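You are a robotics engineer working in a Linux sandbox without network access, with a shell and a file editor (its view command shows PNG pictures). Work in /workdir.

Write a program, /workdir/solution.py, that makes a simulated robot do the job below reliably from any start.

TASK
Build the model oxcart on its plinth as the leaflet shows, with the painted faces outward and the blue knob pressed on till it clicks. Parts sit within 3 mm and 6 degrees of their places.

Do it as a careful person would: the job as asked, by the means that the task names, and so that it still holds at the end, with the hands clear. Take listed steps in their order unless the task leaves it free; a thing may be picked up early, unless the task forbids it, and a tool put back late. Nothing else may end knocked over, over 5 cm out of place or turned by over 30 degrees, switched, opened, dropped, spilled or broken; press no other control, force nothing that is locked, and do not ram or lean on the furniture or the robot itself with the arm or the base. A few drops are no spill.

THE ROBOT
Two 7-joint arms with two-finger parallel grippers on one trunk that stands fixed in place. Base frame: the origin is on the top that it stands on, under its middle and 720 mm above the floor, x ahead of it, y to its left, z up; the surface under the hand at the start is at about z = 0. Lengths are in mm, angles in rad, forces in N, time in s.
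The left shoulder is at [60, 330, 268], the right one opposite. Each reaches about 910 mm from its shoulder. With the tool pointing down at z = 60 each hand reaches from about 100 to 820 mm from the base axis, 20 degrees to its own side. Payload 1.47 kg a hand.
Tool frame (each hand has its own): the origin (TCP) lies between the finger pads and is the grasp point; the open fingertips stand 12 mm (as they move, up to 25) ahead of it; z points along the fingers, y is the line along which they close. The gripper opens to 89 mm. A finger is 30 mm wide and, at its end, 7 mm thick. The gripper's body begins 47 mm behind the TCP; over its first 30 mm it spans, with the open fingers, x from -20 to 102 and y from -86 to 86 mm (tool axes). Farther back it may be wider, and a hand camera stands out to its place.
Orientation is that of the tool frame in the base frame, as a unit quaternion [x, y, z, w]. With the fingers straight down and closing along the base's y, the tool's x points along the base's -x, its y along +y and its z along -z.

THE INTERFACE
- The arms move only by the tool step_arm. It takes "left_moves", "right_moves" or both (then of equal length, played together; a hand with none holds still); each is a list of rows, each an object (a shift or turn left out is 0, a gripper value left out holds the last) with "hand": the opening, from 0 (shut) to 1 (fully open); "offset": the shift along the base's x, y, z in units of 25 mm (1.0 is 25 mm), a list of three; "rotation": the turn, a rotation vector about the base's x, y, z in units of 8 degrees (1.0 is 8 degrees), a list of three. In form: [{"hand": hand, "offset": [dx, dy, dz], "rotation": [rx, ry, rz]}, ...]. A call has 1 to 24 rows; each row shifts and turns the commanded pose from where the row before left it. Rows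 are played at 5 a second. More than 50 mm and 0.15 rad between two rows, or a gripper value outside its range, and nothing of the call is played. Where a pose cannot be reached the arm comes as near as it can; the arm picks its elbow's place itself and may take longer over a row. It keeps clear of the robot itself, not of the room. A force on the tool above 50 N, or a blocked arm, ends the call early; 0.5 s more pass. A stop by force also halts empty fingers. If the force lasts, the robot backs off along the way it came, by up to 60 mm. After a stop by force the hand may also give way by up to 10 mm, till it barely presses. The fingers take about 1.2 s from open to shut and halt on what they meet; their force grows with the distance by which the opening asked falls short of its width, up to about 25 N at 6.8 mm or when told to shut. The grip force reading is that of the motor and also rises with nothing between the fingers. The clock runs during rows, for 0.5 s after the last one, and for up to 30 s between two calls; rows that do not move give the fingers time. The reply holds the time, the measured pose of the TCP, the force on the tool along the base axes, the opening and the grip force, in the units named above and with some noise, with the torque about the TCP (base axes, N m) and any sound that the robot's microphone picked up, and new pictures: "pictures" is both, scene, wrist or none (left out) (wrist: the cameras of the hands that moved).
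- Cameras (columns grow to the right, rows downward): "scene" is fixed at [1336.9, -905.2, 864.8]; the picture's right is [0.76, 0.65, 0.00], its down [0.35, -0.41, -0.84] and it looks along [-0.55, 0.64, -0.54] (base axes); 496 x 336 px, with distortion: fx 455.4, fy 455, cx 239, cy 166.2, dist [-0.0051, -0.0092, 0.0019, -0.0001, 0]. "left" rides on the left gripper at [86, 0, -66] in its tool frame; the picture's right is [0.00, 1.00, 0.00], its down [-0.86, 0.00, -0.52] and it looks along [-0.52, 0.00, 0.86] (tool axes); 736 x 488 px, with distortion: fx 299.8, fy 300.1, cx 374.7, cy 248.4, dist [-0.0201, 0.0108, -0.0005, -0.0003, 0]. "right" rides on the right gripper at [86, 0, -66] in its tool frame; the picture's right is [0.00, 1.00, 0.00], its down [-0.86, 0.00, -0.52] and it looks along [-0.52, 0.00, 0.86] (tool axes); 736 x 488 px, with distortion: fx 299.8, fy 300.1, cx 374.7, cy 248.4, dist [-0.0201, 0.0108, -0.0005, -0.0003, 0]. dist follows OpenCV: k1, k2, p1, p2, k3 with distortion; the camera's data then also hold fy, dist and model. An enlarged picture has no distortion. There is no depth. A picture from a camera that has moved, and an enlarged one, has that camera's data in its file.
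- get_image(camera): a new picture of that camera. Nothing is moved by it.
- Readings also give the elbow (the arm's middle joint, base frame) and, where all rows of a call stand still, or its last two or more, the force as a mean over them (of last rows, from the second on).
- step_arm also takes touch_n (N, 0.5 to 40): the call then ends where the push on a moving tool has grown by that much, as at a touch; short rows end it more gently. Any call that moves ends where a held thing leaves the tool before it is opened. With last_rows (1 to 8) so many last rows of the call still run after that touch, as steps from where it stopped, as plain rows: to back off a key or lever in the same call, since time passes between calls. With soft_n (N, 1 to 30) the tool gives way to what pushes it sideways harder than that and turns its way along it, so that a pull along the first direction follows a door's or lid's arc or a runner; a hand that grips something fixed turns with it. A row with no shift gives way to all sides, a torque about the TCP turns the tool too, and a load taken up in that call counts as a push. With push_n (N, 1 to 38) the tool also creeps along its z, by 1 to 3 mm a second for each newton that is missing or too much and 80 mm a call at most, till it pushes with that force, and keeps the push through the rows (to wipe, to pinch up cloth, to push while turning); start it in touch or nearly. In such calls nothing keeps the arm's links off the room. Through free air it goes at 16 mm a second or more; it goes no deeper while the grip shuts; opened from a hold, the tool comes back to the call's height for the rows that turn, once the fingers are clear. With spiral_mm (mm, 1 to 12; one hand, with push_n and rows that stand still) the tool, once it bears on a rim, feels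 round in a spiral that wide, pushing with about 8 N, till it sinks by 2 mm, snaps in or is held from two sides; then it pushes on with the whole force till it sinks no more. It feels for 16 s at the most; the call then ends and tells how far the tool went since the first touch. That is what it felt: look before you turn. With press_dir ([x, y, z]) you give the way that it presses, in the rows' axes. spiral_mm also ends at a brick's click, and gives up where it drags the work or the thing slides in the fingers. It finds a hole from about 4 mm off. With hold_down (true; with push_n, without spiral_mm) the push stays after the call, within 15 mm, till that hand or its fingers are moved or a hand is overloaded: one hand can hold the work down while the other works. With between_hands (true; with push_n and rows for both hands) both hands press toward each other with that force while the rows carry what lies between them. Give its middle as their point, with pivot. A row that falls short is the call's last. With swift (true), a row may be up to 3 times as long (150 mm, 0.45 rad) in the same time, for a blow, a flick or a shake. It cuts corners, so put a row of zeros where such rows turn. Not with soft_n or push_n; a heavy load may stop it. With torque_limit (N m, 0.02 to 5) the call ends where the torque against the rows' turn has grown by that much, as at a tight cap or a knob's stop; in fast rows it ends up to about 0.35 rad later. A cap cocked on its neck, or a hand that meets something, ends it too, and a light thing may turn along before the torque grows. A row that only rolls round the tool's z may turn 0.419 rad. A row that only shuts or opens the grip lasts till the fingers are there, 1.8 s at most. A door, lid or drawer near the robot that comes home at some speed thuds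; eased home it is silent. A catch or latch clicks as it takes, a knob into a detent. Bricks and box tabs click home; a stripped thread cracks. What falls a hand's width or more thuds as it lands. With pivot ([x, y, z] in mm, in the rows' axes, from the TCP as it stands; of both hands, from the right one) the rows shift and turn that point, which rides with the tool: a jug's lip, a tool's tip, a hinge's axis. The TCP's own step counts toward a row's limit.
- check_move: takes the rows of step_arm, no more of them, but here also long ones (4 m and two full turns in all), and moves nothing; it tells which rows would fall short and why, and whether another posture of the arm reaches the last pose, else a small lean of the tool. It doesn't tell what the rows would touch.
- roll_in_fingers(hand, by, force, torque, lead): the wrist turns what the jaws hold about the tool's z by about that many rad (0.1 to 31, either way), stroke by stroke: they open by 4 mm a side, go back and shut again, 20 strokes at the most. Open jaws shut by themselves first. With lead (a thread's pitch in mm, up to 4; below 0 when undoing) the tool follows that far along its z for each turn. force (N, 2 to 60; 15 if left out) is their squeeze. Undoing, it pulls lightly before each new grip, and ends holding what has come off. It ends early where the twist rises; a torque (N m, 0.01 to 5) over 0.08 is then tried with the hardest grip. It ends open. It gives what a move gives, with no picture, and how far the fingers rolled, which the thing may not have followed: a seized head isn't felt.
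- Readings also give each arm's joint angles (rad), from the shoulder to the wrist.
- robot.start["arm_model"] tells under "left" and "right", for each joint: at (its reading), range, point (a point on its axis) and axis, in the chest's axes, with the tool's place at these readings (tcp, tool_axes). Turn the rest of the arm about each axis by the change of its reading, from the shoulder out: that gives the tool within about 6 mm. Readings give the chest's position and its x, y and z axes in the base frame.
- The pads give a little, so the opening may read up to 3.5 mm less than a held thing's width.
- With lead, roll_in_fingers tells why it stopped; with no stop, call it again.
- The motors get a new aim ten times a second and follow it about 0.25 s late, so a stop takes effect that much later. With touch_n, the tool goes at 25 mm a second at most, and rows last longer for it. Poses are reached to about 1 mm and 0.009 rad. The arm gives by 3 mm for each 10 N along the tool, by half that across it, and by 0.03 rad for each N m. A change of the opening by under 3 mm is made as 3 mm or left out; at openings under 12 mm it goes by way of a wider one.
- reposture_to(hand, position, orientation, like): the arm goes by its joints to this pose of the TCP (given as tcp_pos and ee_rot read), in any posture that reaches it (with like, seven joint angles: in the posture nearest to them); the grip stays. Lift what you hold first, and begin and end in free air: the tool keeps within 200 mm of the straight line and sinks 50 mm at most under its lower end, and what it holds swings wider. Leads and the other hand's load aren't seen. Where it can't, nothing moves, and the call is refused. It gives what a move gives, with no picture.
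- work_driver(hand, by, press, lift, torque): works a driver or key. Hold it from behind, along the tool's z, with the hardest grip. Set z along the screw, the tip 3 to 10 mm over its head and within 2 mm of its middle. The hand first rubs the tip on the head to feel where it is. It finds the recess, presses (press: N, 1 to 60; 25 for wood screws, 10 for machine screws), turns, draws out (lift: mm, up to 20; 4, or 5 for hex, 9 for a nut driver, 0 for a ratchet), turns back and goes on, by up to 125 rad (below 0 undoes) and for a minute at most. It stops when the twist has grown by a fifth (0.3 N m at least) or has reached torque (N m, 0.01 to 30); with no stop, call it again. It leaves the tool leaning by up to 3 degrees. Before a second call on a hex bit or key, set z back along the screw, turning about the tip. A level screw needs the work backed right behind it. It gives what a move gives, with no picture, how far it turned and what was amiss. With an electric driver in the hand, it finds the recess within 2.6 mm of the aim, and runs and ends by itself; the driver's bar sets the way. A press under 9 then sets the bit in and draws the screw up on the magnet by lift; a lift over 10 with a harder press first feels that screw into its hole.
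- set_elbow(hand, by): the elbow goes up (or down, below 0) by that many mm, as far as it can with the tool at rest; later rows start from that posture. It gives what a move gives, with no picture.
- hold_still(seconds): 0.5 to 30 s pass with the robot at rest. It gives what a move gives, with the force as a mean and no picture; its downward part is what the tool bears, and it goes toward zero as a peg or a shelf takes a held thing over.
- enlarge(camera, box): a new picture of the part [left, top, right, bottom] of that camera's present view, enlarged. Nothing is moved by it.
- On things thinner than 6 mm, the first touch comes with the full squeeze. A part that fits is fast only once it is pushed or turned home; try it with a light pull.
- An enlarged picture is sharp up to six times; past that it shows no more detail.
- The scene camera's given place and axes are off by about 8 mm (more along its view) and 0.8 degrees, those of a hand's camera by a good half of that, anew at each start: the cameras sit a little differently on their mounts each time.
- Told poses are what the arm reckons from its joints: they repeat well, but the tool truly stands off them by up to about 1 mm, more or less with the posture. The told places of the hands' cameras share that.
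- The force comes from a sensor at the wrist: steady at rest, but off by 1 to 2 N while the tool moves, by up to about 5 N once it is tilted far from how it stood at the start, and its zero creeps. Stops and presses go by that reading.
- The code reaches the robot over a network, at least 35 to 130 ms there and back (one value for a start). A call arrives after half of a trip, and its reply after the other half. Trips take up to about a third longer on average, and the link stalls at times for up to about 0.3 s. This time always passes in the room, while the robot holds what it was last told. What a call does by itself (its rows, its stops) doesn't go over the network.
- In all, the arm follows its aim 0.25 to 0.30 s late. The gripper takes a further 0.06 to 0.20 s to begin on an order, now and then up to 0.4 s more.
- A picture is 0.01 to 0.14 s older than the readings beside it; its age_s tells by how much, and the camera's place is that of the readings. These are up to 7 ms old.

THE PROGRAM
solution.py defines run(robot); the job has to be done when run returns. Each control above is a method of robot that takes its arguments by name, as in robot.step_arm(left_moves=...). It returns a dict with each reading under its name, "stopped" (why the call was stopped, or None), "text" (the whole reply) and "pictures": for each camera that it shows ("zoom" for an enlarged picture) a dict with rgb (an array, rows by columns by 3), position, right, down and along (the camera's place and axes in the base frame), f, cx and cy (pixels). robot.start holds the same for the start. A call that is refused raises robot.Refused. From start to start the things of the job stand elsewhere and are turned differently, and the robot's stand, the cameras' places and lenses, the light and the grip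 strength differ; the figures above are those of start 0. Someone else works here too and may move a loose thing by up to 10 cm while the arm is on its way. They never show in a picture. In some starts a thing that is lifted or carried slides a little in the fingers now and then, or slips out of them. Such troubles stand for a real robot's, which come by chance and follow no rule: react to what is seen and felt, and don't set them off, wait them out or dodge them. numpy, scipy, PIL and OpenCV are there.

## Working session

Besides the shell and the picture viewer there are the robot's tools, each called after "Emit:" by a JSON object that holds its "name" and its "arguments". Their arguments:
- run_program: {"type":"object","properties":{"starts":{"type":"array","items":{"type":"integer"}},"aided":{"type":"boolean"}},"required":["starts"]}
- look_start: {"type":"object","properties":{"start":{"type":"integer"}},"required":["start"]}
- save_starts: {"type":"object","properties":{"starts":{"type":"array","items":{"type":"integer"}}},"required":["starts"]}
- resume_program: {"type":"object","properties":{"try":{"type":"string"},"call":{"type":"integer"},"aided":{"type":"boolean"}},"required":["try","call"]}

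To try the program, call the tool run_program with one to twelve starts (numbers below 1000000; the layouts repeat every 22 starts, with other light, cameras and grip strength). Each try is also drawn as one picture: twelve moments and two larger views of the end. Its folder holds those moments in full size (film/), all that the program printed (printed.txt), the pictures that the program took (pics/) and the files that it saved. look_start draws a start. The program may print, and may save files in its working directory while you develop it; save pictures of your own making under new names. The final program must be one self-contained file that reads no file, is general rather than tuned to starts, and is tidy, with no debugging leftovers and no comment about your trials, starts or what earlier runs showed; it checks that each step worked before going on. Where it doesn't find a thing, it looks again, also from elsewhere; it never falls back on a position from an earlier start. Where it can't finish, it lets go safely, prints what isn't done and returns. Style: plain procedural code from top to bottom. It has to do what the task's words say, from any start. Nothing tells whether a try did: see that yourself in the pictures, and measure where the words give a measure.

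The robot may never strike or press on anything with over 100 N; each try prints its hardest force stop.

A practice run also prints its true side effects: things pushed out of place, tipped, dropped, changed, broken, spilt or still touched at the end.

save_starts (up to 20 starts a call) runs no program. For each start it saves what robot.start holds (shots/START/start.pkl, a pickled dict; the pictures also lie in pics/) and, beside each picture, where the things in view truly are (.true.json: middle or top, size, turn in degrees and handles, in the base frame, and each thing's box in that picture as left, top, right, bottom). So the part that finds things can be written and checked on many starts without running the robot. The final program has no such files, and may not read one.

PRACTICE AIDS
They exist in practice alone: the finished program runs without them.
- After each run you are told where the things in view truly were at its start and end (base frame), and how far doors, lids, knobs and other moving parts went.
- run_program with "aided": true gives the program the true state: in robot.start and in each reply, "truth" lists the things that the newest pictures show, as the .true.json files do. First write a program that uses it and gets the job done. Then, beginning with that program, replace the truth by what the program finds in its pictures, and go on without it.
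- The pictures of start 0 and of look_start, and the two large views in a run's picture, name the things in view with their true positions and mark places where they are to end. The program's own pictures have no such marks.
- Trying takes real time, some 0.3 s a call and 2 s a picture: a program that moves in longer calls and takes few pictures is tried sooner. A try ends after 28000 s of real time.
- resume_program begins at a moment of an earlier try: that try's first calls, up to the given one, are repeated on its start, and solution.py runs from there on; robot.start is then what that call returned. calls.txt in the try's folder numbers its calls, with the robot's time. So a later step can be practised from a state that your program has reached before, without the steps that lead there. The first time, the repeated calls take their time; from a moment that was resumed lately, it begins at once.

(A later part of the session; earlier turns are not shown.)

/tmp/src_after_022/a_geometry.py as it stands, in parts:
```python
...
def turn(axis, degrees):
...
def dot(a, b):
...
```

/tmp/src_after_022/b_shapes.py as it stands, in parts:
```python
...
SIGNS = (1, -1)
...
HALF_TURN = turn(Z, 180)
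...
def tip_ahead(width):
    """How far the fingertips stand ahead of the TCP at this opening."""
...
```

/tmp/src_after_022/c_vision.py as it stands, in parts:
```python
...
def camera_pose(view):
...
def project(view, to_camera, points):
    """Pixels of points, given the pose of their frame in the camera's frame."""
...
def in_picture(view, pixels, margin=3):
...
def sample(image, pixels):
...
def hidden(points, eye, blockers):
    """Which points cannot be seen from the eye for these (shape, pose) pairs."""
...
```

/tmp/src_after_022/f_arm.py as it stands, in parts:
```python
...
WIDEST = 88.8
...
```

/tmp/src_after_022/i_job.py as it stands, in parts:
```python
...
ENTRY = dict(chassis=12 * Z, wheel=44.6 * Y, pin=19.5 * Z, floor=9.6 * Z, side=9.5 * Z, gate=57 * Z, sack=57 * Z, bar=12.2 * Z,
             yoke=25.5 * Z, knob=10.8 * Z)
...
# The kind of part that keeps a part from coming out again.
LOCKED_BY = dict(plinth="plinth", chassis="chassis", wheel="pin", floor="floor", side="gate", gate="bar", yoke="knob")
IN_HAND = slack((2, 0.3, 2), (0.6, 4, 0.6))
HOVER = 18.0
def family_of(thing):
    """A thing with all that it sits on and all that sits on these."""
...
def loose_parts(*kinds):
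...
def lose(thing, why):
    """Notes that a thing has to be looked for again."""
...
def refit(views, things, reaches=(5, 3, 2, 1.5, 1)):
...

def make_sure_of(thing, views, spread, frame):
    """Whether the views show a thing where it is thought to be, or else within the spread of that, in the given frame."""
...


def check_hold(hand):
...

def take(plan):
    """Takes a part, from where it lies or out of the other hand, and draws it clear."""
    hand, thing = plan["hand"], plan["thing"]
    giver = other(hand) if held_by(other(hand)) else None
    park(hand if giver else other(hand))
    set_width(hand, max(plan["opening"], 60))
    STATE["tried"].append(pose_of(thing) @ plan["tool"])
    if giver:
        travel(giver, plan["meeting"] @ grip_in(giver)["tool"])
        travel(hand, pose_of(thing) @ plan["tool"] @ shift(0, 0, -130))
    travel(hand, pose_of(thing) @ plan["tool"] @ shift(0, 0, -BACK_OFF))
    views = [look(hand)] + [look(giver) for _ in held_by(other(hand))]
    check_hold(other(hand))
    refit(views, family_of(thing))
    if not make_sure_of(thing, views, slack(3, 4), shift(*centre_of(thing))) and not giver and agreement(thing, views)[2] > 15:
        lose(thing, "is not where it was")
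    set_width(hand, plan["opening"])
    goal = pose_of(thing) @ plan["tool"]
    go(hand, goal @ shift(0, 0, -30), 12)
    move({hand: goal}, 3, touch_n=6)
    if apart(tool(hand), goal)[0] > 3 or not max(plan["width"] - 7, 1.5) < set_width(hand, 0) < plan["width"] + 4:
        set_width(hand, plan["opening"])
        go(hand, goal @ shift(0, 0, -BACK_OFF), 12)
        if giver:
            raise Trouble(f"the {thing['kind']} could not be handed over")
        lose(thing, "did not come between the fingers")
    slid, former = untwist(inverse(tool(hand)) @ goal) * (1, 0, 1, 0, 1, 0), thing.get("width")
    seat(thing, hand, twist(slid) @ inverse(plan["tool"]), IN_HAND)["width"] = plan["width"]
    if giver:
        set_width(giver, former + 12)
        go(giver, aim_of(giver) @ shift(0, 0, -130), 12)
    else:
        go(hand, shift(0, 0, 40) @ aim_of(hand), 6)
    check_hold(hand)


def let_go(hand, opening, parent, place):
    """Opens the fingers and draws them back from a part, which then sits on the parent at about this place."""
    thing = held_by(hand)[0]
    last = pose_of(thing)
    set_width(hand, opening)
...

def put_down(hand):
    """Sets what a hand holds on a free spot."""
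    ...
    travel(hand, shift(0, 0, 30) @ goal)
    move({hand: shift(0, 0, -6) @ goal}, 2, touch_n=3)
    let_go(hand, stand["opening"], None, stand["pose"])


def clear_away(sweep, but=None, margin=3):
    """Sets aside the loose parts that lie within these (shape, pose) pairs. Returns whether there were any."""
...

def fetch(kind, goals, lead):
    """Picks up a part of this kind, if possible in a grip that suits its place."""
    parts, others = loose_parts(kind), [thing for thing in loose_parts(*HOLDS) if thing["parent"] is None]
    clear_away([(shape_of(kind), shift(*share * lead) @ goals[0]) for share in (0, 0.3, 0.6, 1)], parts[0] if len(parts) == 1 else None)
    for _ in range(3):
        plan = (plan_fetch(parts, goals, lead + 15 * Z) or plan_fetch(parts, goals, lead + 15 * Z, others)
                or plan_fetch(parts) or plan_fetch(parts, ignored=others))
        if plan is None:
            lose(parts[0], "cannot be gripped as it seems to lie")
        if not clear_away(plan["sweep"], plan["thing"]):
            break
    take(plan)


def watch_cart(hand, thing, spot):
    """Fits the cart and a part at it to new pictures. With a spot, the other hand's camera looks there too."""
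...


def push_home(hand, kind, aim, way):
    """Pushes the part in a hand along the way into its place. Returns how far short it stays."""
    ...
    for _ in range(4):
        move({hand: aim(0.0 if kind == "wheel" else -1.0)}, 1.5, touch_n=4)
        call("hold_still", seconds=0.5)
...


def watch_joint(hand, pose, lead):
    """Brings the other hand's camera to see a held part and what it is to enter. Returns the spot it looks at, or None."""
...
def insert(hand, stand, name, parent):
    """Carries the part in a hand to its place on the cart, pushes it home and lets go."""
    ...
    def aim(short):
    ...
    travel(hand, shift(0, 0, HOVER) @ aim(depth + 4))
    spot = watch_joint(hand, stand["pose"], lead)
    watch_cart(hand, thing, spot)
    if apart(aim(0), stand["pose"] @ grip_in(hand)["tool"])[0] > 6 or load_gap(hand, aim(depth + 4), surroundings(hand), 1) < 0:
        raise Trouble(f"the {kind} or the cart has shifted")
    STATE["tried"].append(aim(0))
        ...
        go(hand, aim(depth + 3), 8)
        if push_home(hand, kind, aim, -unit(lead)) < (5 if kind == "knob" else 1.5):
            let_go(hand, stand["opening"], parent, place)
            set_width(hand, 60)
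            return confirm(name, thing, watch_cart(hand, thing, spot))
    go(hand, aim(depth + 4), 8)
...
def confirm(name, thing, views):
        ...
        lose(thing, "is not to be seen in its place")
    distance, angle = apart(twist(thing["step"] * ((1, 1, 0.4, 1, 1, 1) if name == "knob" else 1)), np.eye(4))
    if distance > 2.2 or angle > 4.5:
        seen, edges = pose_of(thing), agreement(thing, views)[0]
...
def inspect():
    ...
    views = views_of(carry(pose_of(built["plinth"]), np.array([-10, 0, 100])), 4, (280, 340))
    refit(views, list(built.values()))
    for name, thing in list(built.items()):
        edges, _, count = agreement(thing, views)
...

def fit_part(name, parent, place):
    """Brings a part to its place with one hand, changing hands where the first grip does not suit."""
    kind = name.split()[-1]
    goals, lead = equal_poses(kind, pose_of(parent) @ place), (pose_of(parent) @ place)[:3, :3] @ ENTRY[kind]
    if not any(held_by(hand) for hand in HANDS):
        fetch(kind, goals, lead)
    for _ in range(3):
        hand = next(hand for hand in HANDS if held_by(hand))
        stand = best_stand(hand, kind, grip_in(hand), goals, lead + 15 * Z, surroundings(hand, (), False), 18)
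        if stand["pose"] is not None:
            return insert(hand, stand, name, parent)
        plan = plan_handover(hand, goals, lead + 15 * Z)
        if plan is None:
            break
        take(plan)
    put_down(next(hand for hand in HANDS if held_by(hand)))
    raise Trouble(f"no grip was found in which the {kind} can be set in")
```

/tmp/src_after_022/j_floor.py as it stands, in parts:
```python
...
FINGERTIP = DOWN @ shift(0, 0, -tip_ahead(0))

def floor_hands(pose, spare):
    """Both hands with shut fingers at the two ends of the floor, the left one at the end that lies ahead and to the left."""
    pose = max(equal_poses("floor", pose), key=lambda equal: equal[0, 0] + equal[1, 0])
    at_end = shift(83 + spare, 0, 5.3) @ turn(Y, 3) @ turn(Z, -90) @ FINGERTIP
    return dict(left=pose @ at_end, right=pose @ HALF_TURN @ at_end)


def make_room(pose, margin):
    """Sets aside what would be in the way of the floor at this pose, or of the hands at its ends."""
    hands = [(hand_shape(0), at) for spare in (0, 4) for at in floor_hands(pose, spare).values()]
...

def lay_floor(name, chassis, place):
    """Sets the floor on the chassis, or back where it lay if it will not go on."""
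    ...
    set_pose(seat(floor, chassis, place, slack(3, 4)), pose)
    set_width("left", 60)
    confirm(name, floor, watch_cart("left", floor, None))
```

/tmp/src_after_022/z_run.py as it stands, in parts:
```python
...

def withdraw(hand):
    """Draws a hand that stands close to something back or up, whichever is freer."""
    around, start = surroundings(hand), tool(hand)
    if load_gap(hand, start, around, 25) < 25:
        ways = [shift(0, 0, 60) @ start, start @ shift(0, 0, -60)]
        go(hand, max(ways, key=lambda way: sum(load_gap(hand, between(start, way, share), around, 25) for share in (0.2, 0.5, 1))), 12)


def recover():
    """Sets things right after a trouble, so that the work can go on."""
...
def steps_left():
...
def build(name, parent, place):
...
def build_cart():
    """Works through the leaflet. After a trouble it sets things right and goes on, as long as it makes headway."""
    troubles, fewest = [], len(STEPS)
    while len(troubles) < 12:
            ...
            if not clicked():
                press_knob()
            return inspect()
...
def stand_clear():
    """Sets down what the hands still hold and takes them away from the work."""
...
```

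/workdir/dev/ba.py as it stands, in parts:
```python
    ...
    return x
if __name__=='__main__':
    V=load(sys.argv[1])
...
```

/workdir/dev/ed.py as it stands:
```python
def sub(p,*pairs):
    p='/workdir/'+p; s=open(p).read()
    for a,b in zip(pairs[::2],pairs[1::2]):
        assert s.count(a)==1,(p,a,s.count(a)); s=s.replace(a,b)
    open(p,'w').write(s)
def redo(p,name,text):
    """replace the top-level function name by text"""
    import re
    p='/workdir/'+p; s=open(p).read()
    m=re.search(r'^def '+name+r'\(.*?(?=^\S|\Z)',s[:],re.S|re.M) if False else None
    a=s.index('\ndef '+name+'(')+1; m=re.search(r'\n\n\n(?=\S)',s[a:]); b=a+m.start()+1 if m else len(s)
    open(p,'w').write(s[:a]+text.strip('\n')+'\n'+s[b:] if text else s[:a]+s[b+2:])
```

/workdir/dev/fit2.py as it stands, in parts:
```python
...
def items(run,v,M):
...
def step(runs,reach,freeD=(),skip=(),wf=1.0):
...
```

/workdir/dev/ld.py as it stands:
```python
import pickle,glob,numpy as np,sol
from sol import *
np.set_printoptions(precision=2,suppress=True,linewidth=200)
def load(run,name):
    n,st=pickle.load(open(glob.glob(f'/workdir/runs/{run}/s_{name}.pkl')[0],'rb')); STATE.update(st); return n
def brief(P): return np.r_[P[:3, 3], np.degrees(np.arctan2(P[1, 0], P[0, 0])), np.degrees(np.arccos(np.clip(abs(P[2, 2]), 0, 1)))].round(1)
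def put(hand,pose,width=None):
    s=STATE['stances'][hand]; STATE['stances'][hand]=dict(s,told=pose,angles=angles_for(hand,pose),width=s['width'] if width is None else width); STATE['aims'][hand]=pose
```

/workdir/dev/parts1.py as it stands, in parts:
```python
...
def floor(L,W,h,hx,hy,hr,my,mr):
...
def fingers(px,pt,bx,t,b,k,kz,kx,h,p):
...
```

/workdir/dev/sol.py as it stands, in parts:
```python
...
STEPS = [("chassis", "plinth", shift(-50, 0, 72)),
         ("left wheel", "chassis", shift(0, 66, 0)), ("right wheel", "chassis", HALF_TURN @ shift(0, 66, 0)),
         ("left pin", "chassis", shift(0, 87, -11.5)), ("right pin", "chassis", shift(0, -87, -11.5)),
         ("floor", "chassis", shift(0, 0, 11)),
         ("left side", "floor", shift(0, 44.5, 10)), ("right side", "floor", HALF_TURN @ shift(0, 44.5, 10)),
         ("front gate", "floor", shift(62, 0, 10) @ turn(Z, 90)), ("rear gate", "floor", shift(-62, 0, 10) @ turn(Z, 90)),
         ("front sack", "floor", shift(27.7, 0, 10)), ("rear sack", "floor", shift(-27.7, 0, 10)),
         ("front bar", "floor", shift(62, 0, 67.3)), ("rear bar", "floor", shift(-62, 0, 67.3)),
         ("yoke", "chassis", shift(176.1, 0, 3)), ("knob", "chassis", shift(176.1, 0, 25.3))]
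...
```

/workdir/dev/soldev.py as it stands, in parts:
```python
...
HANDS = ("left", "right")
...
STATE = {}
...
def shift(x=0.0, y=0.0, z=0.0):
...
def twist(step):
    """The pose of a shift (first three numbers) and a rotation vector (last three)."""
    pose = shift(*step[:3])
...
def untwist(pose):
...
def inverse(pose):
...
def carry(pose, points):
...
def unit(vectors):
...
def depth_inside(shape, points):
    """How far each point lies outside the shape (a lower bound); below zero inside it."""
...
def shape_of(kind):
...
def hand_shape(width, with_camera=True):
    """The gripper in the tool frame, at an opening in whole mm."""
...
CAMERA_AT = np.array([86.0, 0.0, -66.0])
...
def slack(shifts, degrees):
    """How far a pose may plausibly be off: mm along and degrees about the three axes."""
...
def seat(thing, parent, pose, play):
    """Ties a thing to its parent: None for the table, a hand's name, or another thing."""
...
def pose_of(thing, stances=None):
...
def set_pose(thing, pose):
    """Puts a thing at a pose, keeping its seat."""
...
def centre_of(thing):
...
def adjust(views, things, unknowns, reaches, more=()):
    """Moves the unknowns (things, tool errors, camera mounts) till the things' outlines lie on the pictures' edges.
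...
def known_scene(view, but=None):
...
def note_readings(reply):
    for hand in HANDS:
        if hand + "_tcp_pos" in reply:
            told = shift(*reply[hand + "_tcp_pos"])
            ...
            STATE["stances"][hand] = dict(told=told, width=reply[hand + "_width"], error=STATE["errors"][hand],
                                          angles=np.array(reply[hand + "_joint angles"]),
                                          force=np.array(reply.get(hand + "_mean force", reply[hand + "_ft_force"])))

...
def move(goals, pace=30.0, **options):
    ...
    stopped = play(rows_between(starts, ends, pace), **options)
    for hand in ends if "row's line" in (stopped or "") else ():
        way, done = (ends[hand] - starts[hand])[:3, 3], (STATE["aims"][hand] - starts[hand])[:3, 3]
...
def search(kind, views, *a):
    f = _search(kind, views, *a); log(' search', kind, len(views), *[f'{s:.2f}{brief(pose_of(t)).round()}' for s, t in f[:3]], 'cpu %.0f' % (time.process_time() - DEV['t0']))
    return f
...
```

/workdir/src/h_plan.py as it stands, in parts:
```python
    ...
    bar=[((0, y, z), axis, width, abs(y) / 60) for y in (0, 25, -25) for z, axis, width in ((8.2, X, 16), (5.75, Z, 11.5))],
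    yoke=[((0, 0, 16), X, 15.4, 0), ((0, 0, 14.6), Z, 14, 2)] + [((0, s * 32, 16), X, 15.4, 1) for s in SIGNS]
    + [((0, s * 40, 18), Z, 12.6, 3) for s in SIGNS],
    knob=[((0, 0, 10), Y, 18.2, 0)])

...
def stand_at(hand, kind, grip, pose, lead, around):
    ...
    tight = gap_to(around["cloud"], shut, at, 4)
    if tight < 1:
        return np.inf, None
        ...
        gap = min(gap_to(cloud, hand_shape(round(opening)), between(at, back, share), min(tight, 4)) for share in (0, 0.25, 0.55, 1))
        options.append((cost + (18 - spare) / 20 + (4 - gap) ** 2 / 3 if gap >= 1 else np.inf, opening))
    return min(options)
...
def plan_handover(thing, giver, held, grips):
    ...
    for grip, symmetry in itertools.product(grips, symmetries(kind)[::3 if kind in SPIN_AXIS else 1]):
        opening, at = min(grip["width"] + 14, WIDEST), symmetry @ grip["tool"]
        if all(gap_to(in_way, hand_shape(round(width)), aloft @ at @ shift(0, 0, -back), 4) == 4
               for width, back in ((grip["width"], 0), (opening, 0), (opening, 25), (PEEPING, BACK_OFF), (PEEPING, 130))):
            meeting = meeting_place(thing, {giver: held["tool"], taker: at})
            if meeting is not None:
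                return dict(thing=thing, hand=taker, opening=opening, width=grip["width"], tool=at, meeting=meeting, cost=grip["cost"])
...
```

```bash
cd /workdir/dev; cat > /tmp/e2.py <<'E'
from ed import *
J='src/i_job.py'
sub(J,'''LOCKED_BY = dict(plinth="plinth", chassis="chassis", wheel="pin", floor="floor",''','''LOCKED_BY = dict(plinth="plinth", chassis="wheel", wheel="pin", floor="side",''')
redo(J,'make_sure_of','''
def make_sure_of(thing, views, spread, frame, others=()):
    """Whether the views show a thing where it is thought to be, or else at one of the other poses or within the spread, in the given frame."""
    if agreement(thing, views)[0] < 0.7:
        pose, scenes = pose_of(thing), [known_scene(view, thing) for view in views]
        guesses = [(likeness(thing, views), thing["step"])]
        for guess in [*others] + [best_pose_near(shape_of(thing["kind"]), pose, frame, share * spread, scenes)[1] for share in (0.5, 1, 1)]:
            adjust(views, [set_pose(thing, guess)], [thing], (5, 4, 3, 2, 1.5, 1))
            guesses.append((likeness(thing, views), thing["step"]))
        thing["step"] = max(guesses, key=lambda guess: guess[0])[1]
    return likeness(thing, views) > CONVINCING


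def see_in_hand(hand, views):
    """Whether the views bear out how a part lies in the fingers. It may have slid down between them, or tilted."""
    thing, across = held_by(hand)[0], tool(hand)[:3, 1]
    downward = across * across[2] - Z
    for play, spread in ((thing["slack"], slack((6, 0.3, 6), (0.5, 12, 0.5))), (slack(3, 8), slack(4, 10))):
        thing["slack"] = play
        make_sure_of(thing, views, spread, tool(hand), [shift(*slide * downward) @ pose_of(thing) for slide in (-5, 5, 10, 15, 20)])
        edges, _, count = agreement(thing, views)
        if edges > 0.6 or count < 15:
            return True
    return False
''')
redo(J,'take','''
def take(plan):
    """Takes a part, from where it lies or out of the other hand, and draws it clear."""
    hand, thing = plan["hand"], plan["thing"]
    giver = other(hand) if held_by(other(hand)) else None
    park(hand if giver else other(hand))
    set_width(hand, max(plan["opening"], PEEPING))
    STATE["tried"].append(pose_of(thing) @ plan["tool"])
    if giver:
        travel(giver, plan["meeting"] @ grip_in(giver)["tool"])
        travel(hand, pose_of(thing) @ plan["tool"] @ shift(0, 0, -130))
    travel(hand, pose_of(thing) @ plan["tool"] @ shift(0, 0, -BACK_OFF))
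    views, expected = [look(hand)] + [look(giver) for _ in held_by(other(hand))], pose_of(thing)
    check_hold(other(hand))
    refit(views, family_of(thing))
    if giver:
        see_in_hand(giver, views)
    elif not make_sure_of(thing, views, slack(3, 4), shift(*centre_of(thing))) and agreement(thing, views)[2] > 15:
        lose(thing, "is not where it was")
    goal = pose_of(thing) @ plan["tool"]
    if apart(goal, expected @ plan["tool"])[0] > 2 and gap_to(surroundings(hand, [thing])["cloud"], hand_shape(round(plan["opening"])), goal, 0) < -1:
        raise Trouble(f"the {thing['kind']} lies otherwise than it seemed")
    set_width(hand, plan["opening"])
    go(hand, goal @ shift(0, 0, -30), 12)
    if not move({hand: goal}, 3, touch_n=6) and apart(tool(hand), goal)[0] > 1.5:
        go(hand, goal, 3)
    if apart(tool(hand), goal)[0] > 3 or not max(plan["width"] - 7, 1.5) < set_width(hand, 0) < plan["width"] + 4:
        set_width(hand, plan["opening"])
        go(hand, goal @ shift(0, 0, -BACK_OFF), 12)
        if giver:
            raise Trouble(f"the {thing['kind']} could not be handed over")
        lose(thing, "did not come between the fingers")
    slid, former = untwist(inverse(tool(hand)) @ goal) * (1, 0, 1, 0, 1, 0), thing.get("width")
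    seat(thing, hand, twist(slid) @ inverse(plan["tool"]), IN_HAND)["width"] = plan["width"]
    if giver:
        set_width(giver, former + 12)
        go(giver, aim_of(giver) @ shift(0, 0, -130), 12)
    else:
        go(hand, shift(*way_off(thing)) @ aim_of(hand), 6)
    check_hold(hand)
''')
sub(J,'''    move({hand: shift(0, 0, -6) @ goal}, 2, touch_n=3)
    let_go(hand, stand["opening"], None, stand["pose"])
''','''    move({hand: shift(0, 0, -6) @ goal}, 2, touch_n=3)
    check_hold(hand)
    let_go(hand, stand["opening"], None, stand["pose"])
''')
redo(J,'fetch','''
def fetch(kind, goals, lead):
    """Picks up a part of this kind: in a grip that suits its place, or else in one that allows a handover, or else anyhow."""
    parts, others = loose_parts(kind), [thing for thing in loose_parts(*HOLDS) if thing["parent"] is None]
    clear_away([(shape_of(kind), shift(*share * lead) @ goals[0]) for share in (0, 0.3, 0.6, 1)], parts[0] if len(parts) == 1 else None)
    for _ in range(3):
        wishes = itertools.product(((goals, False, 11), (goals, True, 12), (goals, False, 20), (None, False, 20)), ((), others))
        plans = (plan_fetch(parts, places, lead + 15 * Z, handover, ignored, limit) for (places, handover, limit), ignored in wishes)
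        plan = next(filter(None, plans), None)
        if plan is None:
            lose(parts[0], "cannot be gripped as it seems to lie")
        if not clear_away(plan["sweep"], plan["thing"]):
            break
    take(plan)
''')
redo(J,'watch_cart','''
def cart_agreement(views):
    """The share of the cart's outline that the views bear out."""
    edges, _, counts = np.transpose([agreement(thing, views) for thing in STATE["built"].values()])
    return edges @ counts / (counts.sum() + 1)


def see_cart(views, more=()):
    """Fits the cart and some more things to the views. The plinth slides easily, so it is also sought a little farther off."""
    built, plinth = list(STATE["built"].values()), STATE["built"]["plinth"]
    refit(views, built + list(more))
    if cart_agreement(views) < 0.7:
        for thing in built[1:]:
            thing["step"] = np.zeros(6)
        adjust(views, built, [plinth], (16, 12, 9, 6, 4))
        refit(views, built + list(more))
    if cart_agreement(views) < 0.45:
        lose(plinth, "is not where it was")


def watch_cart(hand, thing, spot):
    """Fits the cart and a part at it to new pictures. With a spot, the other hand's camera looks there too."""
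    views = [look(hand)] + ([] if spot is None else [look(other(hand), spot)])
    check_hold(hand)
    see_cart(views, [thing])
    if thing["parent"] == hand and not see_in_hand(hand, views):
        withdraw(hand)
        put_down(hand)
        lose(thing, "lay askew in the fingers")
    return views
''')
sub(J,'''aim(0.0 if kind == "wheel" else -1.0)''','''aim(-1.0)''')
redo(J,'watch_joint','''
def watch_joint(hand, stand, lead):
    """Brings the other hand's camera to see a held part and what it is to enter. Returns the spot it looks at, or None."""
    thing, cloud = held_by(hand)[0], surroundings(hand, (), False)["cloud"]
    shape = shape_of(thing["kind"])
    mating = cloud[depth_inside(shape, carry(inverse(stand["pose"]), cloud)) < 2]
    targets = np.r_[carry(pose_of(thing), shape["skin"][:40, :3]), mating[np.argsort(-mating @ lead)[:20]] + HOVER * Z]
    seen = go_and_see(other(hand), targets, [carry(tool(hand), CAMERA_AT)], (250, 320, 390), sweep_of(stand, grip_in(hand)))
    return targets.mean(0) - HOVER * Z if seen else None
''')
sub(J,'''watch_joint(hand, stand["pose"], lead)''','''watch_joint(hand, stand, lead)''',
'''surroundings(hand), 1) < 0:
        raise Trouble(f"the {kind} or''','''surroundings(hand), 1) < -1:
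        raise Trouble(f"the {kind} or''',
'''        if push_home(hand, kind, aim, -unit(lead)) < (5 if kind == "knob" else 1.5):
''','''        short = push_home(hand, kind, aim, -unit(lead))
        if kind == "wheel" and short < 12:
            watch_cart(hand, thing, spot)
            short = push_home(hand, kind, aim, -unit(lead))
        if short < (5 if kind == "knob" else 1.5):
''','''            set_width(hand, 60)
''','''            set_width(hand, PEEPING)
''',
'''    distance, angle = apart(twist(thing["step"] * ((1, 1, 0.4, 1, 1, 1) if name == "knob" else 1)), np.eye(4))
''','''    weights = dict(knob=(1, 1, 0.4), wheel=(0.5, 1, 0.5)).get(thing["kind"], (1, 1, 1))
    distance, angle = apart(twist(thing["step"] * (*weights, 1, 1, 1)), np.eye(4))
''','''    refit(views, list(built.values()))
    for name''','''    see_cart(views)
    for name''')
redo(J,'fit_part','''
def fit_part(name, parent, place):
    """Brings a part to its place with one hand, changing hands where the first grip does not suit."""
    kind = name.split()[-1]
    goals, lead = equal_poses(kind, pose_of(parent) @ place), (pose_of(parent) @ place)[:3, :3] @ ENTRY[kind]
    if not any(held_by(hand) for hand in HANDS):
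        fetch(kind, goals, lead)
    for fresh in (True, False):
        hand = next(hand for hand in HANDS if held_by(hand))
        thing, grip = held_by(hand)[0], grip_in(hand)
        stand = best_stand(hand, kind, grip, goals, lead + 15 * Z, surroundings(hand, (), False), 20)
        plan = fresh and stand["cost"] > 11 and plan_handover(thing, hand, grip, suited_grips(other(hand), kind, goals, lead + 15 * Z, [thing]))
        if not plan:
            break
        take(plan)
    if stand["pose"] is None:
        put_down(hand)
        raise Trouble(f"no grip was found in which the {kind} can be set in")
    insert(hand, stand, name, parent)
''')
Z='src/z_run.py'
redo(Z,'withdraw','')
sub(J,'def put_down(','''def withdraw(hand):
    """Draws a hand that stands close to something away from it: with its part, or else back or up, whichever is freer."""
    around, start = surroundings(hand), tool(hand)
    if load_gap(hand, start, around, 12) < 12:
        ways = [shift(*way_off(thing)) @ start for thing in held_by(hand)] or [shift(0, 0, 60) @ start, start @ shift(0, 0, -60)]
        go(hand, max(ways, key=lambda way: sum(load_gap(hand, between(start, way, share), around, 25) for share in (0.2, 0.5, 1))), 12)


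def put_down(''')
sub('src/j_floor.py','set_width("left", 60)','set_width("left", PEEPING)')
E
./py /tmp/e2.py; python build.py; cat > dry.py <<'E'
"""dry run of the planning with a kinematic robot and perfect sight.  dry.py RUN [from_step] [drop=kind,n]"""
import sys,os,pickle,glob,time,copy,numpy as np
import soldev as S
from soldev import *
from scipy.spatial.transform import Rotation as R
S.DEV['draw']=False
NOTES=[]
def note(s):
    if s[:28] not in [n[:28] for n in NOTES[-6:]]: NOTES.append(s)
    log('  NOTE',s)
class Fake:
    class Refused(Exception): pass
    def __init__(s):
        s.r=dict(text='',stopped=None)
        for h in HANDS:
            st=STATE['stances'][h]; s.r.update({h+'_width':st['width'],h+'_ft_force':[0,0,0]}); s.put(h,st['told'],st['angles'])
    def pose(s,h):
        T=shift(*s.r[h+'_tcp_pos']); T[:3,:3]=R.from_quat(s.r[h+'_ee_rot']).as_matrix(); return T
    def put(s,h,T,q):
        s.r[h+'_tcp_pos']=list(T[:3,3]); s.r[h+'_ee_rot']=list(R.from_matrix(T[:3,:3]).as_quat()); s.r[h+'_joint angles']=list(q)
    def check(s,h,T,around,part):
        loads=loads_of(h)[:None if part else 1]
        g=min(gap_to(around['cloud'],sh,T@pl,1) for sh,pl in loads)
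        if g<-1.5 and not DEV.get('loose'): note(f"HIT {DEV.get('step')} {h} call {DEV['n']} gap {g:.1f} at {brief(T)}")
    def step_arm(s,**k):
        r=dict(s.r)
        for h in HANDS:
            rows=k.get(h+'_moves',[]); around=rows and surroundings(h)
            for i,row in enumerate(rows):
                T=s.pose(h); T[:3,3]+=25*np.array(row.get('offset',[0,0,0])); T[:3,:3]=R.from_rotvec(np.radians(8)*np.array(row.get('rotation',[0,0,0]))).as_matrix()@T[:3,:3]
                q=np.array(s.r[h+'_joint angles']); a=angles_for(h,T,q)
                if a is None: note(f"NOIK {DEV.get('step')} {h} call {DEV['n']} {brief(T)}"); a=q
                s.put(h,T,a)
                if 'hand' in row: s.r[h+'_width']=row['hand']*88.8 or DEV.get('w',0)
                elif i%3==0 or i==len(rows)-1: s.check(h,T,around,np.linalg.norm(row['offset'])*25>8.5)
                if k.get('touch_n')==3 and held_by(h) and DEV.get('putting'):
                    t=held_by(h)[0]; c=carry(T@inverse(STATE['stances'][h]['told'])@pose_of(t),shape_of(t['kind'])['corners'])
                    if c[:,2].min()<ground_level(c.mean(0))+0.8: return dict(s.r,stopped="row's line")
        return dict(s.r)
    def reposture_to(s,hand,position,orientation,like):
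        T=shift(*position); T[:3,:3]=R.from_quat(orientation).as_matrix(); s.put(hand,T,like); return dict(s.r)
    def hold_still(s,seconds): return dict(s.r,heard='snap' if len(steps_left())==0 else None)
def s_look(hand,spot=None):
    return dict(hand=hand,stances=dict(STATE['stances']),on_tool=shift(*CAMERA_AT),n=DEV['n'])
S.look=s_look; S.refit=lambda *a:None; S.make_sure_of=lambda *a:True; S.agreement=lambda *a:(1.,1.,100); S.floor_forces=lambda z:(13,0)
S.find_again=lambda t:t.update(lost=False); S.snapshot=lambda n:None
def wrap(name,before=None,after=None):
    f=getattr(S,name)
    def g(*a,**k):
        before and before(*a,**k)
        try: return f(*a,**k)
        finally: after and after(*a,**k)
    setattr(S,name,g)
def counted(plan):
    DEV['w']=plan['width']-0.7; DEV.setdefault('takes',[]).append(f"{plan['thing']['kind'][:4]}{'>' if 'meeting' in plan else ':'}{plan['hand'][0]}{plan['cost']:.0f}")
wrap('take',counted,lambda p:DEV.update(w=0))
wrap('let_go',lambda h,*a:DEV.update(last_t=held_by(h)[0]),lambda *a:DEV['last_t'].update(step=np.zeros(6)))
wrap('put_down',lambda h:DEV.update(putting=True),lambda h:DEV.update(putting=False))
for n in ('press_knob','lay_floor'): wrap(n,lambda *a:DEV.update(loose=True),lambda *a:DEV.update(loose=False))
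def start(run,snap='chassis',out='/tmp/dry'):
    n,st=pickle.load(open(f'/workdir/runs/{run}/s_{snap}.pkl' if '/' not in run else run,'rb')); STATE.clear(); STATE.update(st)
    for h in HANDS: STATE['errors'][h]['step']=np.zeros(6); STATE['aims'][h]=STATE['stances'][h]['told']
    STATE['robot']=Fake(); os.makedirs(out,exist_ok=True); DEV.update(out=out,f=None,n=0,troubles=[],takes=[],t0=time.process_time(),step=None,replies=[]); NOTES.clear()
def save(f): pickle.dump((DEV['n'],{k:v for k,v in STATE.items() if k!='robot'}),open(f,'wb'))
def report(tag,end):
    print(tag,end,'calls',DEV['n'],'cpu %.0f'%(time.process_time()-DEV['t0']),' '.join(DEV['takes']),'|',*DEV['troubles'][:6],'|',*NOTES[:4],flush=True)
if __name__=='__main__':
    for run in sys.argv[1:]:
        out='/tmp/dry/'+run.split('start')[1]; start(run,out=out)
        S.snapshot=lambda n:save(f"{out}/s_{n.replace(' ','_')}.pkl")
        try: S.build_cart(); S.stand_clear(); end='OK'
        except (Trouble,SystemExit) as e: end='FAIL '+DEV['step']
        report(run,end)
E
(timeout 560 ./py dry.py 022_start6 022_start7 > /tmp/d1.txt 2>&1 &) ; timeout 560 ./py dry.py 022_start13 022_start5 > /tmp/d2.txt 2>&1; sleep 5; cat /tmp/d1.txt /tmp/d2.txt
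```

```text
022_start6 OK calls 448 cpu 60 chas:r0 whee:r0 whee:r0 pin:r2 pin:r2 bar:l1 side:l2 side:l2 gate:l0 gate:l0 sack:l0 sack:l0 bar:l3 bar:l3 yoke:l2 knob:r1 | 137:put bar |
022_start13 OK calls 451 cpu 328 chas:r0 whee:r0 whee:r0 pin:r2 pin:r2 side:l2 side:l2 gate:l0 gate:l0 sack:l0 sack:l0 bar:l3 bar:l3 yoke:l1 knob:r2 knob:r8 | 385:put knob 392:rip was found in which the knob can  |
022_start5 OK calls 448 cpu 51 chas:r0 whee:r0 whee:r0 pin:r2 pin:r2 bar:l1 side:l2 side:l2 gate:l0 gate:l0 sack:l0 sack:l0 bar:l3 bar:l3 yoke:r1 knob:r1 | 135:put bar |
```

```bash
cd /workdir/dev; cat /tmp/d1.txt | tail -1; pgrep -f dry.py; grep -E '^==|TROUBLE|put_down| take |NOTE' /tmp/dry/7/log.txt | tail -n +9 | cut -c1-150 | head -20;  grep -E '^==|TROUBLE|put_down| take |NOTE' /tmp/dry/13/log.txt | tail -9 | cut -c1-150
```

```text
022_start6 OK calls 448 cpu 60 chas:r0 whee:r0 whee:r0 pin:r2 pin:r2 bar:l1 side:l2 side:l2 gate:l0 gate:l0 sack:l0 sack:l0 bar:l3 bar:l3 yoke:l2 knob:r1 | 137:put bar |
6935
6937
== right pin call 103 cpu 9
 TROUBLE 103 the pin cannot be gripped as it seems to lie
== right pin call 109 cpu 190
== yoke call 347 cpu 45
 take yoke  left [ 668.    14.    -0.4 -161.1    0.5] tool [667.7  14.   35.6 -71.1   0.5] cost 1.38 open 33.4 cpu 47
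== knob call 372 cpu 48
 take knob  right [ 395.6 -158.6    8.6  171.3   89.6] tool [ 398.  -141.8   28.7   81.3    0.8] cost 1.61 open 36.2 cpu 285
 put_down knob
 TROUBLE 392 no grip was found in which the knob can be set in
== knob call 393 cpu 306
 take knob  right [ 418.4 -249.8   17.2    0.    90. ] tool [ 418.4 -267.2   40.2   90.    45. ] cost 8.14 open 36.2 cpu 325
== press 422
```

```bash
cd /workdir/dev; pkill -f dry.py; cat > /tmp/e3.py <<'E'
from ed import *
sub('src/h_plan.py','''        opening, at = min(grip["width"] + 14, WIDEST), symmetry @ grip["tool"]
        if all(gap_to(in_way, hand_shape(round(width)), aloft @ at @ shift(0, 0, -back), 4) == 4
               for width, back in ((grip["width"], 0), (opening, 0), (opening, 25), (PEEPING, BACK_OFF), (PEEPING, 130))):
''','''        opening, at = min(grip["width"] + 14, WIDEST), symmetry @ grip["tool"]
        if np.linalg.norm(carry(at, 14 * Z) - carry(held["tool"], 14 * Z)) > 22 and all(
                gap_to(in_way, hand_shape(round(width)), aloft @ at @ shift(0, 0, -back), 4) == 4
                for width, back in ((grip["width"], 0), (opening, 0), (opening, 25), (PEEPING, BACK_OFF), (PEEPING, 130))):
''')
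E
./py /tmp/e3.py; python build.py; cat > /tmp/w2.py <<'E'
from dry import *
start('/tmp/dry/7/s_right_pin.pkl')
pin=loose_parts('pin')[0]; P=pose_of(pin); print(P, pin['step'])
for t in STATE['things']:
    if t is not pin:
        d=depth_inside(shape_of(t['kind']),carry(inverse(pose_of(t))@P,shape_of('pin')['cloud'])).min()
        if d<30: print(t['kind'],d)
around=surroundings('right',[pin],False)
res=[]
for g in grips_of('pin'):
    for p in equal_poses('pin',P):
        at=p@g['tool']
        if lean_cost(at)<1: res.append((gap_to(around['cloud'],hand_shape(round(g['width'])),at,4),g['cost'],g['width'],fits('pin',g),brief(at),g,p))
res.sort(key=lambda r:-r[0])
for r in res[:8]: print(*r[:5],stand_at('right','pin',r[5],r[6],40*Z,around))
E
./py /tmp/w2.py
```

```text
[[   0.1     0.99    0.13  490.4 ]
 [   0.1    -0.14    0.98 -168.91]
 [   0.99   -0.08   -0.12   10.57]
 [   0.      0.      0.      1.  ]] [ 0.74 -1.51  1.15  0.05  0.22  0.04]
wheel_tray 0.71715555952182
plinth 14.891982346592485
0.46374253541472754 1.41015625 12.8 True [ 496.6 -136.2   28.1  -97.7    8.3] (inf, None)
0.08537611727652461 1.41015625 12.8 True [ 495.8 -141.7   28.1  -99.     9.5] (inf, None)
0.0853761172765175 1.41015625 12.8 True [ 495.8 -141.7   28.1   81.     9.5] (inf, None)
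-0.1413937854671854 2.1958705357142856 12.8 True [ 496.7 -137.1   30.9   79.7   23.7] (inf, None)
-0.14139378546719783 2.1958705357142856 12.8 True [ 496.7 -137.1   30.9 -100.3   23.7] (inf, None)
-0.1988643142934805 1.5 12.8 True [ 495.6 -143.2   27.5  -97.7    8.3] (inf, None)
-0.19886431429348406 1.5 12.8 True [ 495.6 -143.2   27.5   82.3    8.3] (inf, None)
-0.3949323040172743 1.5 12.8 True [ 496.8 -134.6   27.6  -99.     9.5] (inf, None)
```

```bash
cd /workdir/dev; cat > /tmp/e3.py <<'E'
from ed import *
sub('src/h_plan.py','if tight < 1:','if tight < 0:','if gap >= 1 else np.inf','if gap >= 0 else np.inf')
E
./py /tmp/e3.py; python build.py; (timeout 570 ./py dry.py 022_start7 022_start2 022_start3 022_start10 > /tmp/d1.txt 2>&1 &) ; timeout 570 ./py dry.py 022_start9 022_start14 022_start13 > /tmp/d2.txt 2>&1; sleep 5; cat /tmp/d1.txt /tmp/d2.txt
```

```text
022_start7 OK calls 464 cpu 268 chas:r0 whee:r0 whee:r0 pin:l2 pin:r7 pin:r8 side:l2 side:l2 gate:l0 gate:l0 sack:l0 sack:l0 bar:l2 bar:l3 yoke:l1 knob:r4 | 115:put pin 122:rip was found in which the pin can b |
022_start2 OK calls 454 cpu 72 chas:r0 whee:r0 whee:r0 pin:r2 pin:r2 bar:l1 side:l2 side:l2 gate:l0 gate:l0 sack:l0 sack:l0 bar:l2 bar:l3 yoke:l2 knob:r1 | 139:put bar |
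022_start3 OK calls 460 cpu 76 chas:r0 whee:r0 whee:r0 pin:r2 pin:r2 bar:l1 side:l2 side:l3 gate:l1 gate:l0 sack:l1 sack:l0 bar:r3 bar:l3 yoke:l1 knob:r2 | 134:put bar | NOIK floor left call 164 [640.7 -53.2 179.5 -90.3   3. ] NOIK floor left call 165 [648.1 -65.6 172.3 -90.2   3. ] NOIK floor left call 166 [648.1 -65.5 125.5 -90.2   3. ] NOIK floor left call 167 [648.1 -65.5 125.5 -90.2   3. ]
022_start10 OK calls 442 cpu 63 chas:r0 whee:r0 whee:r0 pin:r2 pin:r2 bar:l1 side:l2 side:l2 gate:l0 gate:l0 sack:l0 sack:l0 bar:l2 bar:l3 yoke:l2 knob:r1 | 135:put bar |
022_start9 FAIL yoke calls 383 cpu 374 chas:r0 whee:r0 whee:r0 pin:r2 pin:r2 side:l2 side:l2 gate:l0 gate:l0 sack:l0 sack:l2 sack>r0 bar:l2 bar:l2 | 372:yoke cannot be gripped as it seems t 373:yoke cannot be gripped as it seems t 374:yoke cannot be gripped as it seems t 375:yoke cannot be gripped as it seems t 376:yoke cannot be gripped as it seems t 377:yoke cannot be gripped as it seems t |
022_start14 OK calls 434 cpu 76 chas:r0 whee:r0 whee:r0 pin:r2 pin:r2 side:l2 side:l2 gate:l0 gate:l0 sack:l0 sack:l1 bar:l2 bar:l2 yoke:l1 knob:r1 | |
```

```bash
cd /workdir/dev; cat > why.py <<'E'
from dry import *
import collections
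def why(kind,maxlean=1):
    t=loose_parts(kind)[0]; P=pose_of(t); print(kind,P[:3].round(2).tolist())
    for o in STATE['things']:
        if o is not t:
            d=depth_inside(shape_of(o['kind']),carry(inverse(pose_of(o))@P,shape_of(kind)['cloud'])).min()
            if d<30: print(' near',o['kind'],d.round(1))
    for h in HANDS:
        around=surroundings(h,[t],False); res=[]
        for g in grips_of(kind):
            for p in equal_poses(kind,P):
                at=p@g['tool']
                if lean_cost(at)<maxlean: res.append((round(gap_to(around['cloud'],hand_shape(round(g['width'])),at,4),1),fits(kind,g),round(g['cost'],1),g['width'],brief(at),g,p))
        res.sort(key=lambda r:(-r[1],-r[0],r[2]))
        for r in res[:4]: print(' ',h,*r[:5],stand_at(h,kind,r[5],r[6],40*Z,around),strain(h,angles_for(h,r[6]@r[5]['tool'])))
if __name__=='__main__':
    start(sys.argv[1]); why(sys.argv[2])
E
./py why.py /tmp/dry/9/s_yoke.pkl yoke; cat /tmp/d2.txt | tail -1; grep 'search yoke' ../runs/022_start9/log.txt
```

```text
yoke [[0.02, -0.27, 0.96, 673.92], [0.0, 0.96, 0.27, 163.75], [-1.0, -0.0, 0.02, 7.02]]
 near body_tray 7.6
022_start14 OK calls 434 cpu 76 chas:r0 whee:r0 whee:r0 pin:r2 pin:r2 side:l2 side:l2 gate:l0 gate:l0 sack:l0 sack:l1 bar:l2 bar:l2 yoke:l1 knob:r1 | |
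 search yoke 16 0.81[674. 164.   7.   5.  89.] 0.81[674. 164.   7.   5.  89.] 0.81[674. 164.   7.   5.  89.] cpu 61Traceback (most recent call last):
  File "/workdir/dev/why.py", line 18, in <module>
    start(sys.argv[1]); why(sys.argv[2])
                        ~~~^^^^^^^^^^^^^
  File "/workdir/dev/why.py", line 15, in why
    res.sort(key=lambda r:(-r[1],-r[0],r[2]))
    ~~~~~~~~^^^^^^^^^^^^^^^^^^^^^^^^^^^^^^^^^
  File "/workdir/dev/why.py", line 15, in <lambda>
    res.sort(key=lambda r:(-r[1],-r[0],r[2]))
                           ^^^^^
TypeError: The numpy boolean negative, the `-` operator, is not supported, use the `~` operator or the logical_not function instead.
```

```bash
cd /workdir/dev; sed -i 's/(-r\[1\],/(not r[1],/' why.py; ./py why.py /tmp/dry/9/s_yoke.pkl yoke | tail -8
```

```text
  left 3.7 False 4.4 12.6 [701.4 129.9  28.9 105.4   1.1] (inf, 19.6) 0.0
  left 3.7 False 4.4 12.6 [701.4 129.9  28.9 -74.6   1.1] (inf, 19.6) 0.0
  left 3.7 False 4.4 12.6 [701.4 129.9  28.9 105.4   1.1] (inf, 19.6) 0.0
  left 3.7 False 4.4 12.6 [701.4 129.9  28.9 -74.6   1.1] (inf, 19.6) 0.0
  right 3.7 False 4.4 12.6 [701.4 129.9  28.9 105.4   1.1] (inf, None) inf
  right 3.7 False 4.4 12.6 [701.4 129.9  28.9 -74.6   1.1] (inf, None) inf
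  right 3.7 False 4.4 12.6 [701.4 129.9  28.9 105.4   1.1] (inf, None) inf
  right 3.7 False 4.4 12.6 [701.4 129.9  28.9 -74.6   1.1] (inf, None) inf
```

```bash
cd /workdir/dev; cat > /tmp/e3.py <<'E'
from ed import *
sub('src/h_plan.py','''    yoke=[((0, 0, 16), X, 15.4, 0), ((0, 0, 14.6), Z, 14, 2)] + [((0, s * 32, 16), X, 15.4, 1) for s in SIGNS]
    + [((0, s * 40, 18), Z, 12.6, 3) for s in SIGNS],
''','''    yoke=[((0, 0, 16), X, 15.4, 0), ((0, 0, 10.8), Z, 21.6, 4)]
    + [hold for s in SIGNS for hold in (((0, s * 32, 16), X, 15.4, 1.5), ((0, s * 54, 12.5), Z, 25, 2))],
''')
redo('src/j_floor.py','floor_hands','''
def floor_hands(pose, spare):
    """Both hands with shut fingers at the two ends of the floor. The left one takes the far end, and leans where that needs its reach."""
    pose = max(equal_poses("floor", pose), key=lambda equal: equal[0, 0] + equal[1, 0])
    far_end = centre_of(STATE["built"]["plinth"])[:2] + (83 - 50 * pose_of(STATE["built"]["plinth"])[0, 0], 0)
    lean = np.clip((np.linalg.norm(far_end - arm_spine("left", np.zeros(7))[0, :2]) - 665) / 3, 0, 14)
    at_end = shift(83 + spare, 0, 5.3) @ turn(Y, 3)
    return dict(left=pose @ at_end @ turn(X, -lean) @ turn(Z, -90) @ FINGERTIP, right=pose @ HALF_TURN @ at_end @ turn(Z, -90) @ FINGERTIP)
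''')
E
./py /tmp/e3.py; python build.py; cat > /tmp/w3.py <<'E'
from ld import *
for k in HOLDS:
    G=grips_of(k); out=[]
    for point,axis,width,cost in HOLDS[k]:
        own=[g for g in G if g['width']==width and abs((g['tool'][:3,3]-point)@axis)<0.01 and abs(abs(g['tool'][:3,1]@axis)-1)<1e-6 and np.linalg.norm(carry(g['tool'],(tip_ahead(width)-8)*Z)-point)<12.1]
        out.append(f"{point}{width}:{sum(fits(k,g) for g in own)}/{len(own)}")
    print(k,len(G),*out)
E
./py /tmp/w3.py;  (timeout 500 ./py dry.py 022_start3 022_start19 > /tmp/d1.txt 2>&1 &) ; timeout 500 ./py dry.py 022_start9 022_start13 > /tmp/d2.txt 2>&1; sleep 5; cat /tmp/d1.txt /tmp/d2.txt
```

```text
chassis 2880 (42, 0, 3)16:316/652 (60, 0, 3)16:369/652 (85, 0, 3)16:377/576 (0, 42, 0)22:416/576 (0, -42, 0)22:416/576
wheel 624 (0, 0, 31)11.4:30/30 (0, 0, 45)11.4:28/28 (0, 10, 0)28:3/300 (0, -10, 0)28:3/300
pin 576 (0, 0, 31)12.8:288/288 (0, 0, 2)4.7:158/288
side 5184 (0, 0, 30)7.6:314/746 (0, 0, 44)7.6:314/746 (25, 0, 30)7.6:262/746 (25, 0, 44)7.6:273/746 (-25, 0, 30)7.6:262/746 (-25, 0, 44)7.6:273/746 (0, 0, 25.6)51.3:384/576 (30, 0, 25.6)51.3:243/576 (-30, 0, 25.6)51.3:243/576
gate 3456 (0, 0, 36)6.4:760/764 (0, 0, 49)6.4:708/764 (0, 0, 28.4)77.4:576/576 (0, 0, 28.4)56.8:624/624 (20, 0, 28.4)56.8:532/600 (-20, 0, 28.4)56.8:532/600
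sack 864 (0, 0, 70)29:131/288 (0, 0, 38)48:344/344 (0, 0, 22)48:344/344
bar 3456 (0, 0, 8.2)16:576/576 (0, 0, 5.75)11.5:576/576 (0, 25, 8.2)16:496/576 (0, 25, 5.75)11.5:488/576 (0, -25, 8.2)16:496/576 (0, -25, 5.75)11.5:488/576
yoke 3456 (0, 0, 16)15.4:404/576 (0, 0, 10.8)21.6:240/576 (0, 32, 16)15.4:486/576 (0, 54, 12.5)25:456/576 (0, -32, 16)15.4:486/576 (0, -54, 12.5)25:456/576
knob 288 (0, 0, 10)18.2:288/288
022_start3 OK calls 456 cpu 74 chas:r0 whee:r0 whee:r0 pin:r2 pin:r2 bar:l1 side:l2 side:l3 gate:l1 gate:l0 sack:l1 sack:l0 bar:r3 bar:l3 yoke:l1 knob:r2 | 134:put bar |
022_start19 OK calls 447 cpu 60 chas:r0 whee:r0 whee:r0 pin:l2 pin:r2 bar:l1 side:l2 side:l2 gate:l0 gate:l0 sack:l0 sack:l0 bar:l2 bar:l3 yoke:l1 knob:r1 | 139:put bar |
022_start9 OK calls 468 cpu 223 chas:r0 whee:r0 whee:r0 pin:r2 pin:r2 side:l2 side:l2 gate:l0 gate:l0 sack:l0 sack:l2 sack>r0 bar:l2 bar:l2 yoke:l3 yoke>r1 knob:r1 | |
```

```bash
cd /workdir/dev; cat /tmp/d2.txt | tail -1; pkill -f dry.py; cat > drop.py <<'E'
"""drop.py seed n [steps...]: planning after a part has come to lie anywhere"""
from dry import *
import signal
seed,n=int(sys.argv[1]),int(sys.argv[2]); names=[a.replace('_',' ') for a in sys.argv[3:]] or ['chassis','left wheel','right wheel','left pin','right pin','left side','right side','front gate','rear gate','front sack','rear sack','front bar','rear bar','yoke','knob']
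for i in range(seed,seed+n):
    rng=np.random.default_rng(i); name=names[i%len(names)]; k=name.split()[-1]; lay=rng.choice([2,3,5,6,9,10,14,19])
    start(f"/tmp/dry/{lay}/s_{name.replace(' ','_')}.pkl",out=f'/tmp/drop/{i}')
    t=loose_parts(k)[0]; step=steps_left()[0]; a,b=centre_of(t),(pose_of(STATE['built'][step[1]])@step[2])[:3,3]
    if name.split()[0] in('left','front'): STATE['things']=[o for o in STATE['things'] if o is t or not among(o,loose_parts(k))]
    while True:
        spot=(a+(b-a)*rng.uniform(0,1))[:2]+rng.normal(0,35,2); r=rng.integers(len(rests_of(k)))
        P=shift(*spot,ground_level(spot))@turn(Z,rng.uniform(0,360))@rests_of(k)[r]
        c=carry(P,shape_of(k)['cloud'])+0.7*Z
        if spot[0]<695 and all(depth_inside(shape_of(o['kind']),carry(inverse(pose_of(o)),c)).min()>0 and depth_inside(shape_of(k),carry(inverse(shift(0,0,.7)@P)@pose_of(o),shape_of(o['kind'])['cloud'])).min()>0 for o in STATE['things'] if o is not t): break
    seat(t,None,P,FREE); save(f'/tmp/drop/{i}/s.pkl'); end='FAIL'
    for attempt in range(3):
        try:
            if attempt: S.recover()
            S.build(*step); end='OK'; break
        except Trouble as e:
            if 'cannot be gripped' in str(e): break
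    rel=(inverse(pose_of(STATE['built']['plinth']))@P)[:3,3].round()
    DEV['troubles']=[x.split(':')[1][:22] for x in DEV['troubles']]
    report(f'{i} L{lay} {name} rest{r} {rel}',end)
E
(./py drop.py 0 30 > /tmp/p1.txt 2>&1 &); cat > /tmp/v2.py <<'E'
from vw import *
# colour of the sacks in recent runs
T=[]
for run,snap,a,b in (('022_start13','yoke',0,50),('022_start6','chassis',0,50),('022_start9','chassis',0,50),('022_start3','chassis',0,50)):
    load(run,'chassis'); tt=[]
    for n in picture_calls(run,a,b):
        v=view(run,n); cam=camera_pose(v)
        for t in STATE['things']:
            if t['kind']!='sack': continue
            sk=shape_of('sack')['skin'][:400]; P=pose_of(t); pts=carry(P,sk[:,:3]); px=project(v,inverse(cam),pts)
            k=np.flatnonzero((dot(unit(cam[:3,3]-pts),sk[:,3:6]@P[:3,:3].T)>0.4)&in_picture(v,px)&(sk[:,6]==6)&(carry(inverse(cam),pts)[:,2]>50)); 
            if len(k)==0: continue
            k=k[~hidden(pts[k],cam[:3,3],blockers_in(v,t)+[(shape_of('sack'),P)])]
            if len(k): tt.append(tint_of(sample(v['rgb'],px[k][None])[0]*STATE['gains'][v['hand']]))
    tt=np.concatenate(tt); T.append(tt); print(run,len(tt),np.percentile(tt,[16,50,84],axis=0).T.round(2).tolist())
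T=np.concatenate(T)
for lo,hi in((0,4.3),(4.3,4.7),(4.7,9)):
    s=T[(T[:,2]>lo)&(T[:,2]<hi)]; print(len(s),np.median(s,0),s.std(0))
E
./py /tmp/v2.py; grep -h 'search sack' ../runs/022_*/log.txt | cut -c1-60 | awk '{print $3,$4}' | tr '\n' ' '
```

```text
022_start9 OK calls 468 cpu 223 chas:r0 whee:r0 whee:r0 pin:r2 pin:r2 side:l2 side:l2 gate:l0 gate:l0 sack:l0 sack:l2 sack>r0 bar:l2 bar:l2 yoke:l3 yoke>r1 knob:r1 | |
022_start13 1747 [[0.21, 0.24, 0.29], [-0.48, -0.43, -0.39], [4.41, 4.72, 4.95]]
022_start6 1521 [[0.22, 0.25, 0.29], [-0.48, -0.44, -0.39], [4.31, 4.64, 4.91]]
022_start9 1379 [[0.25, 0.27, 0.32], [-0.5, -0.48, -0.45], [4.35, 4.69, 4.96]]
022_start3 1749 [[0.23, 0.25, 0.3], [-0.49, -0.46, -0.44], [4.39, 4.67, 4.94]]
713 [ 0.28 -0.46  4.19] [0.07 0.08 0.13]
2630 [ 0.27 -0.46  4.52] [0.05 0.05 0.11]
3053 [ 0.25 -0.46  4.88] [0.03 0.04 0.11]
16 0.71[651. 16 0.61[455. 16 0.62[564. 16 0.60[638. 16 0.73[572. 16 0.63[ 16 0.69[587. 16 0.68[492. 16 0.74[624. 16 0.66[599. 16 0.73[645. 16 0.73[666. 16 0.74[556. 16 0.73[632. 16 0.62[505. 16 0.62[559. 16 0.66[684. 16 0.61[319. 16 0.71[ 16 0.64[ 
```

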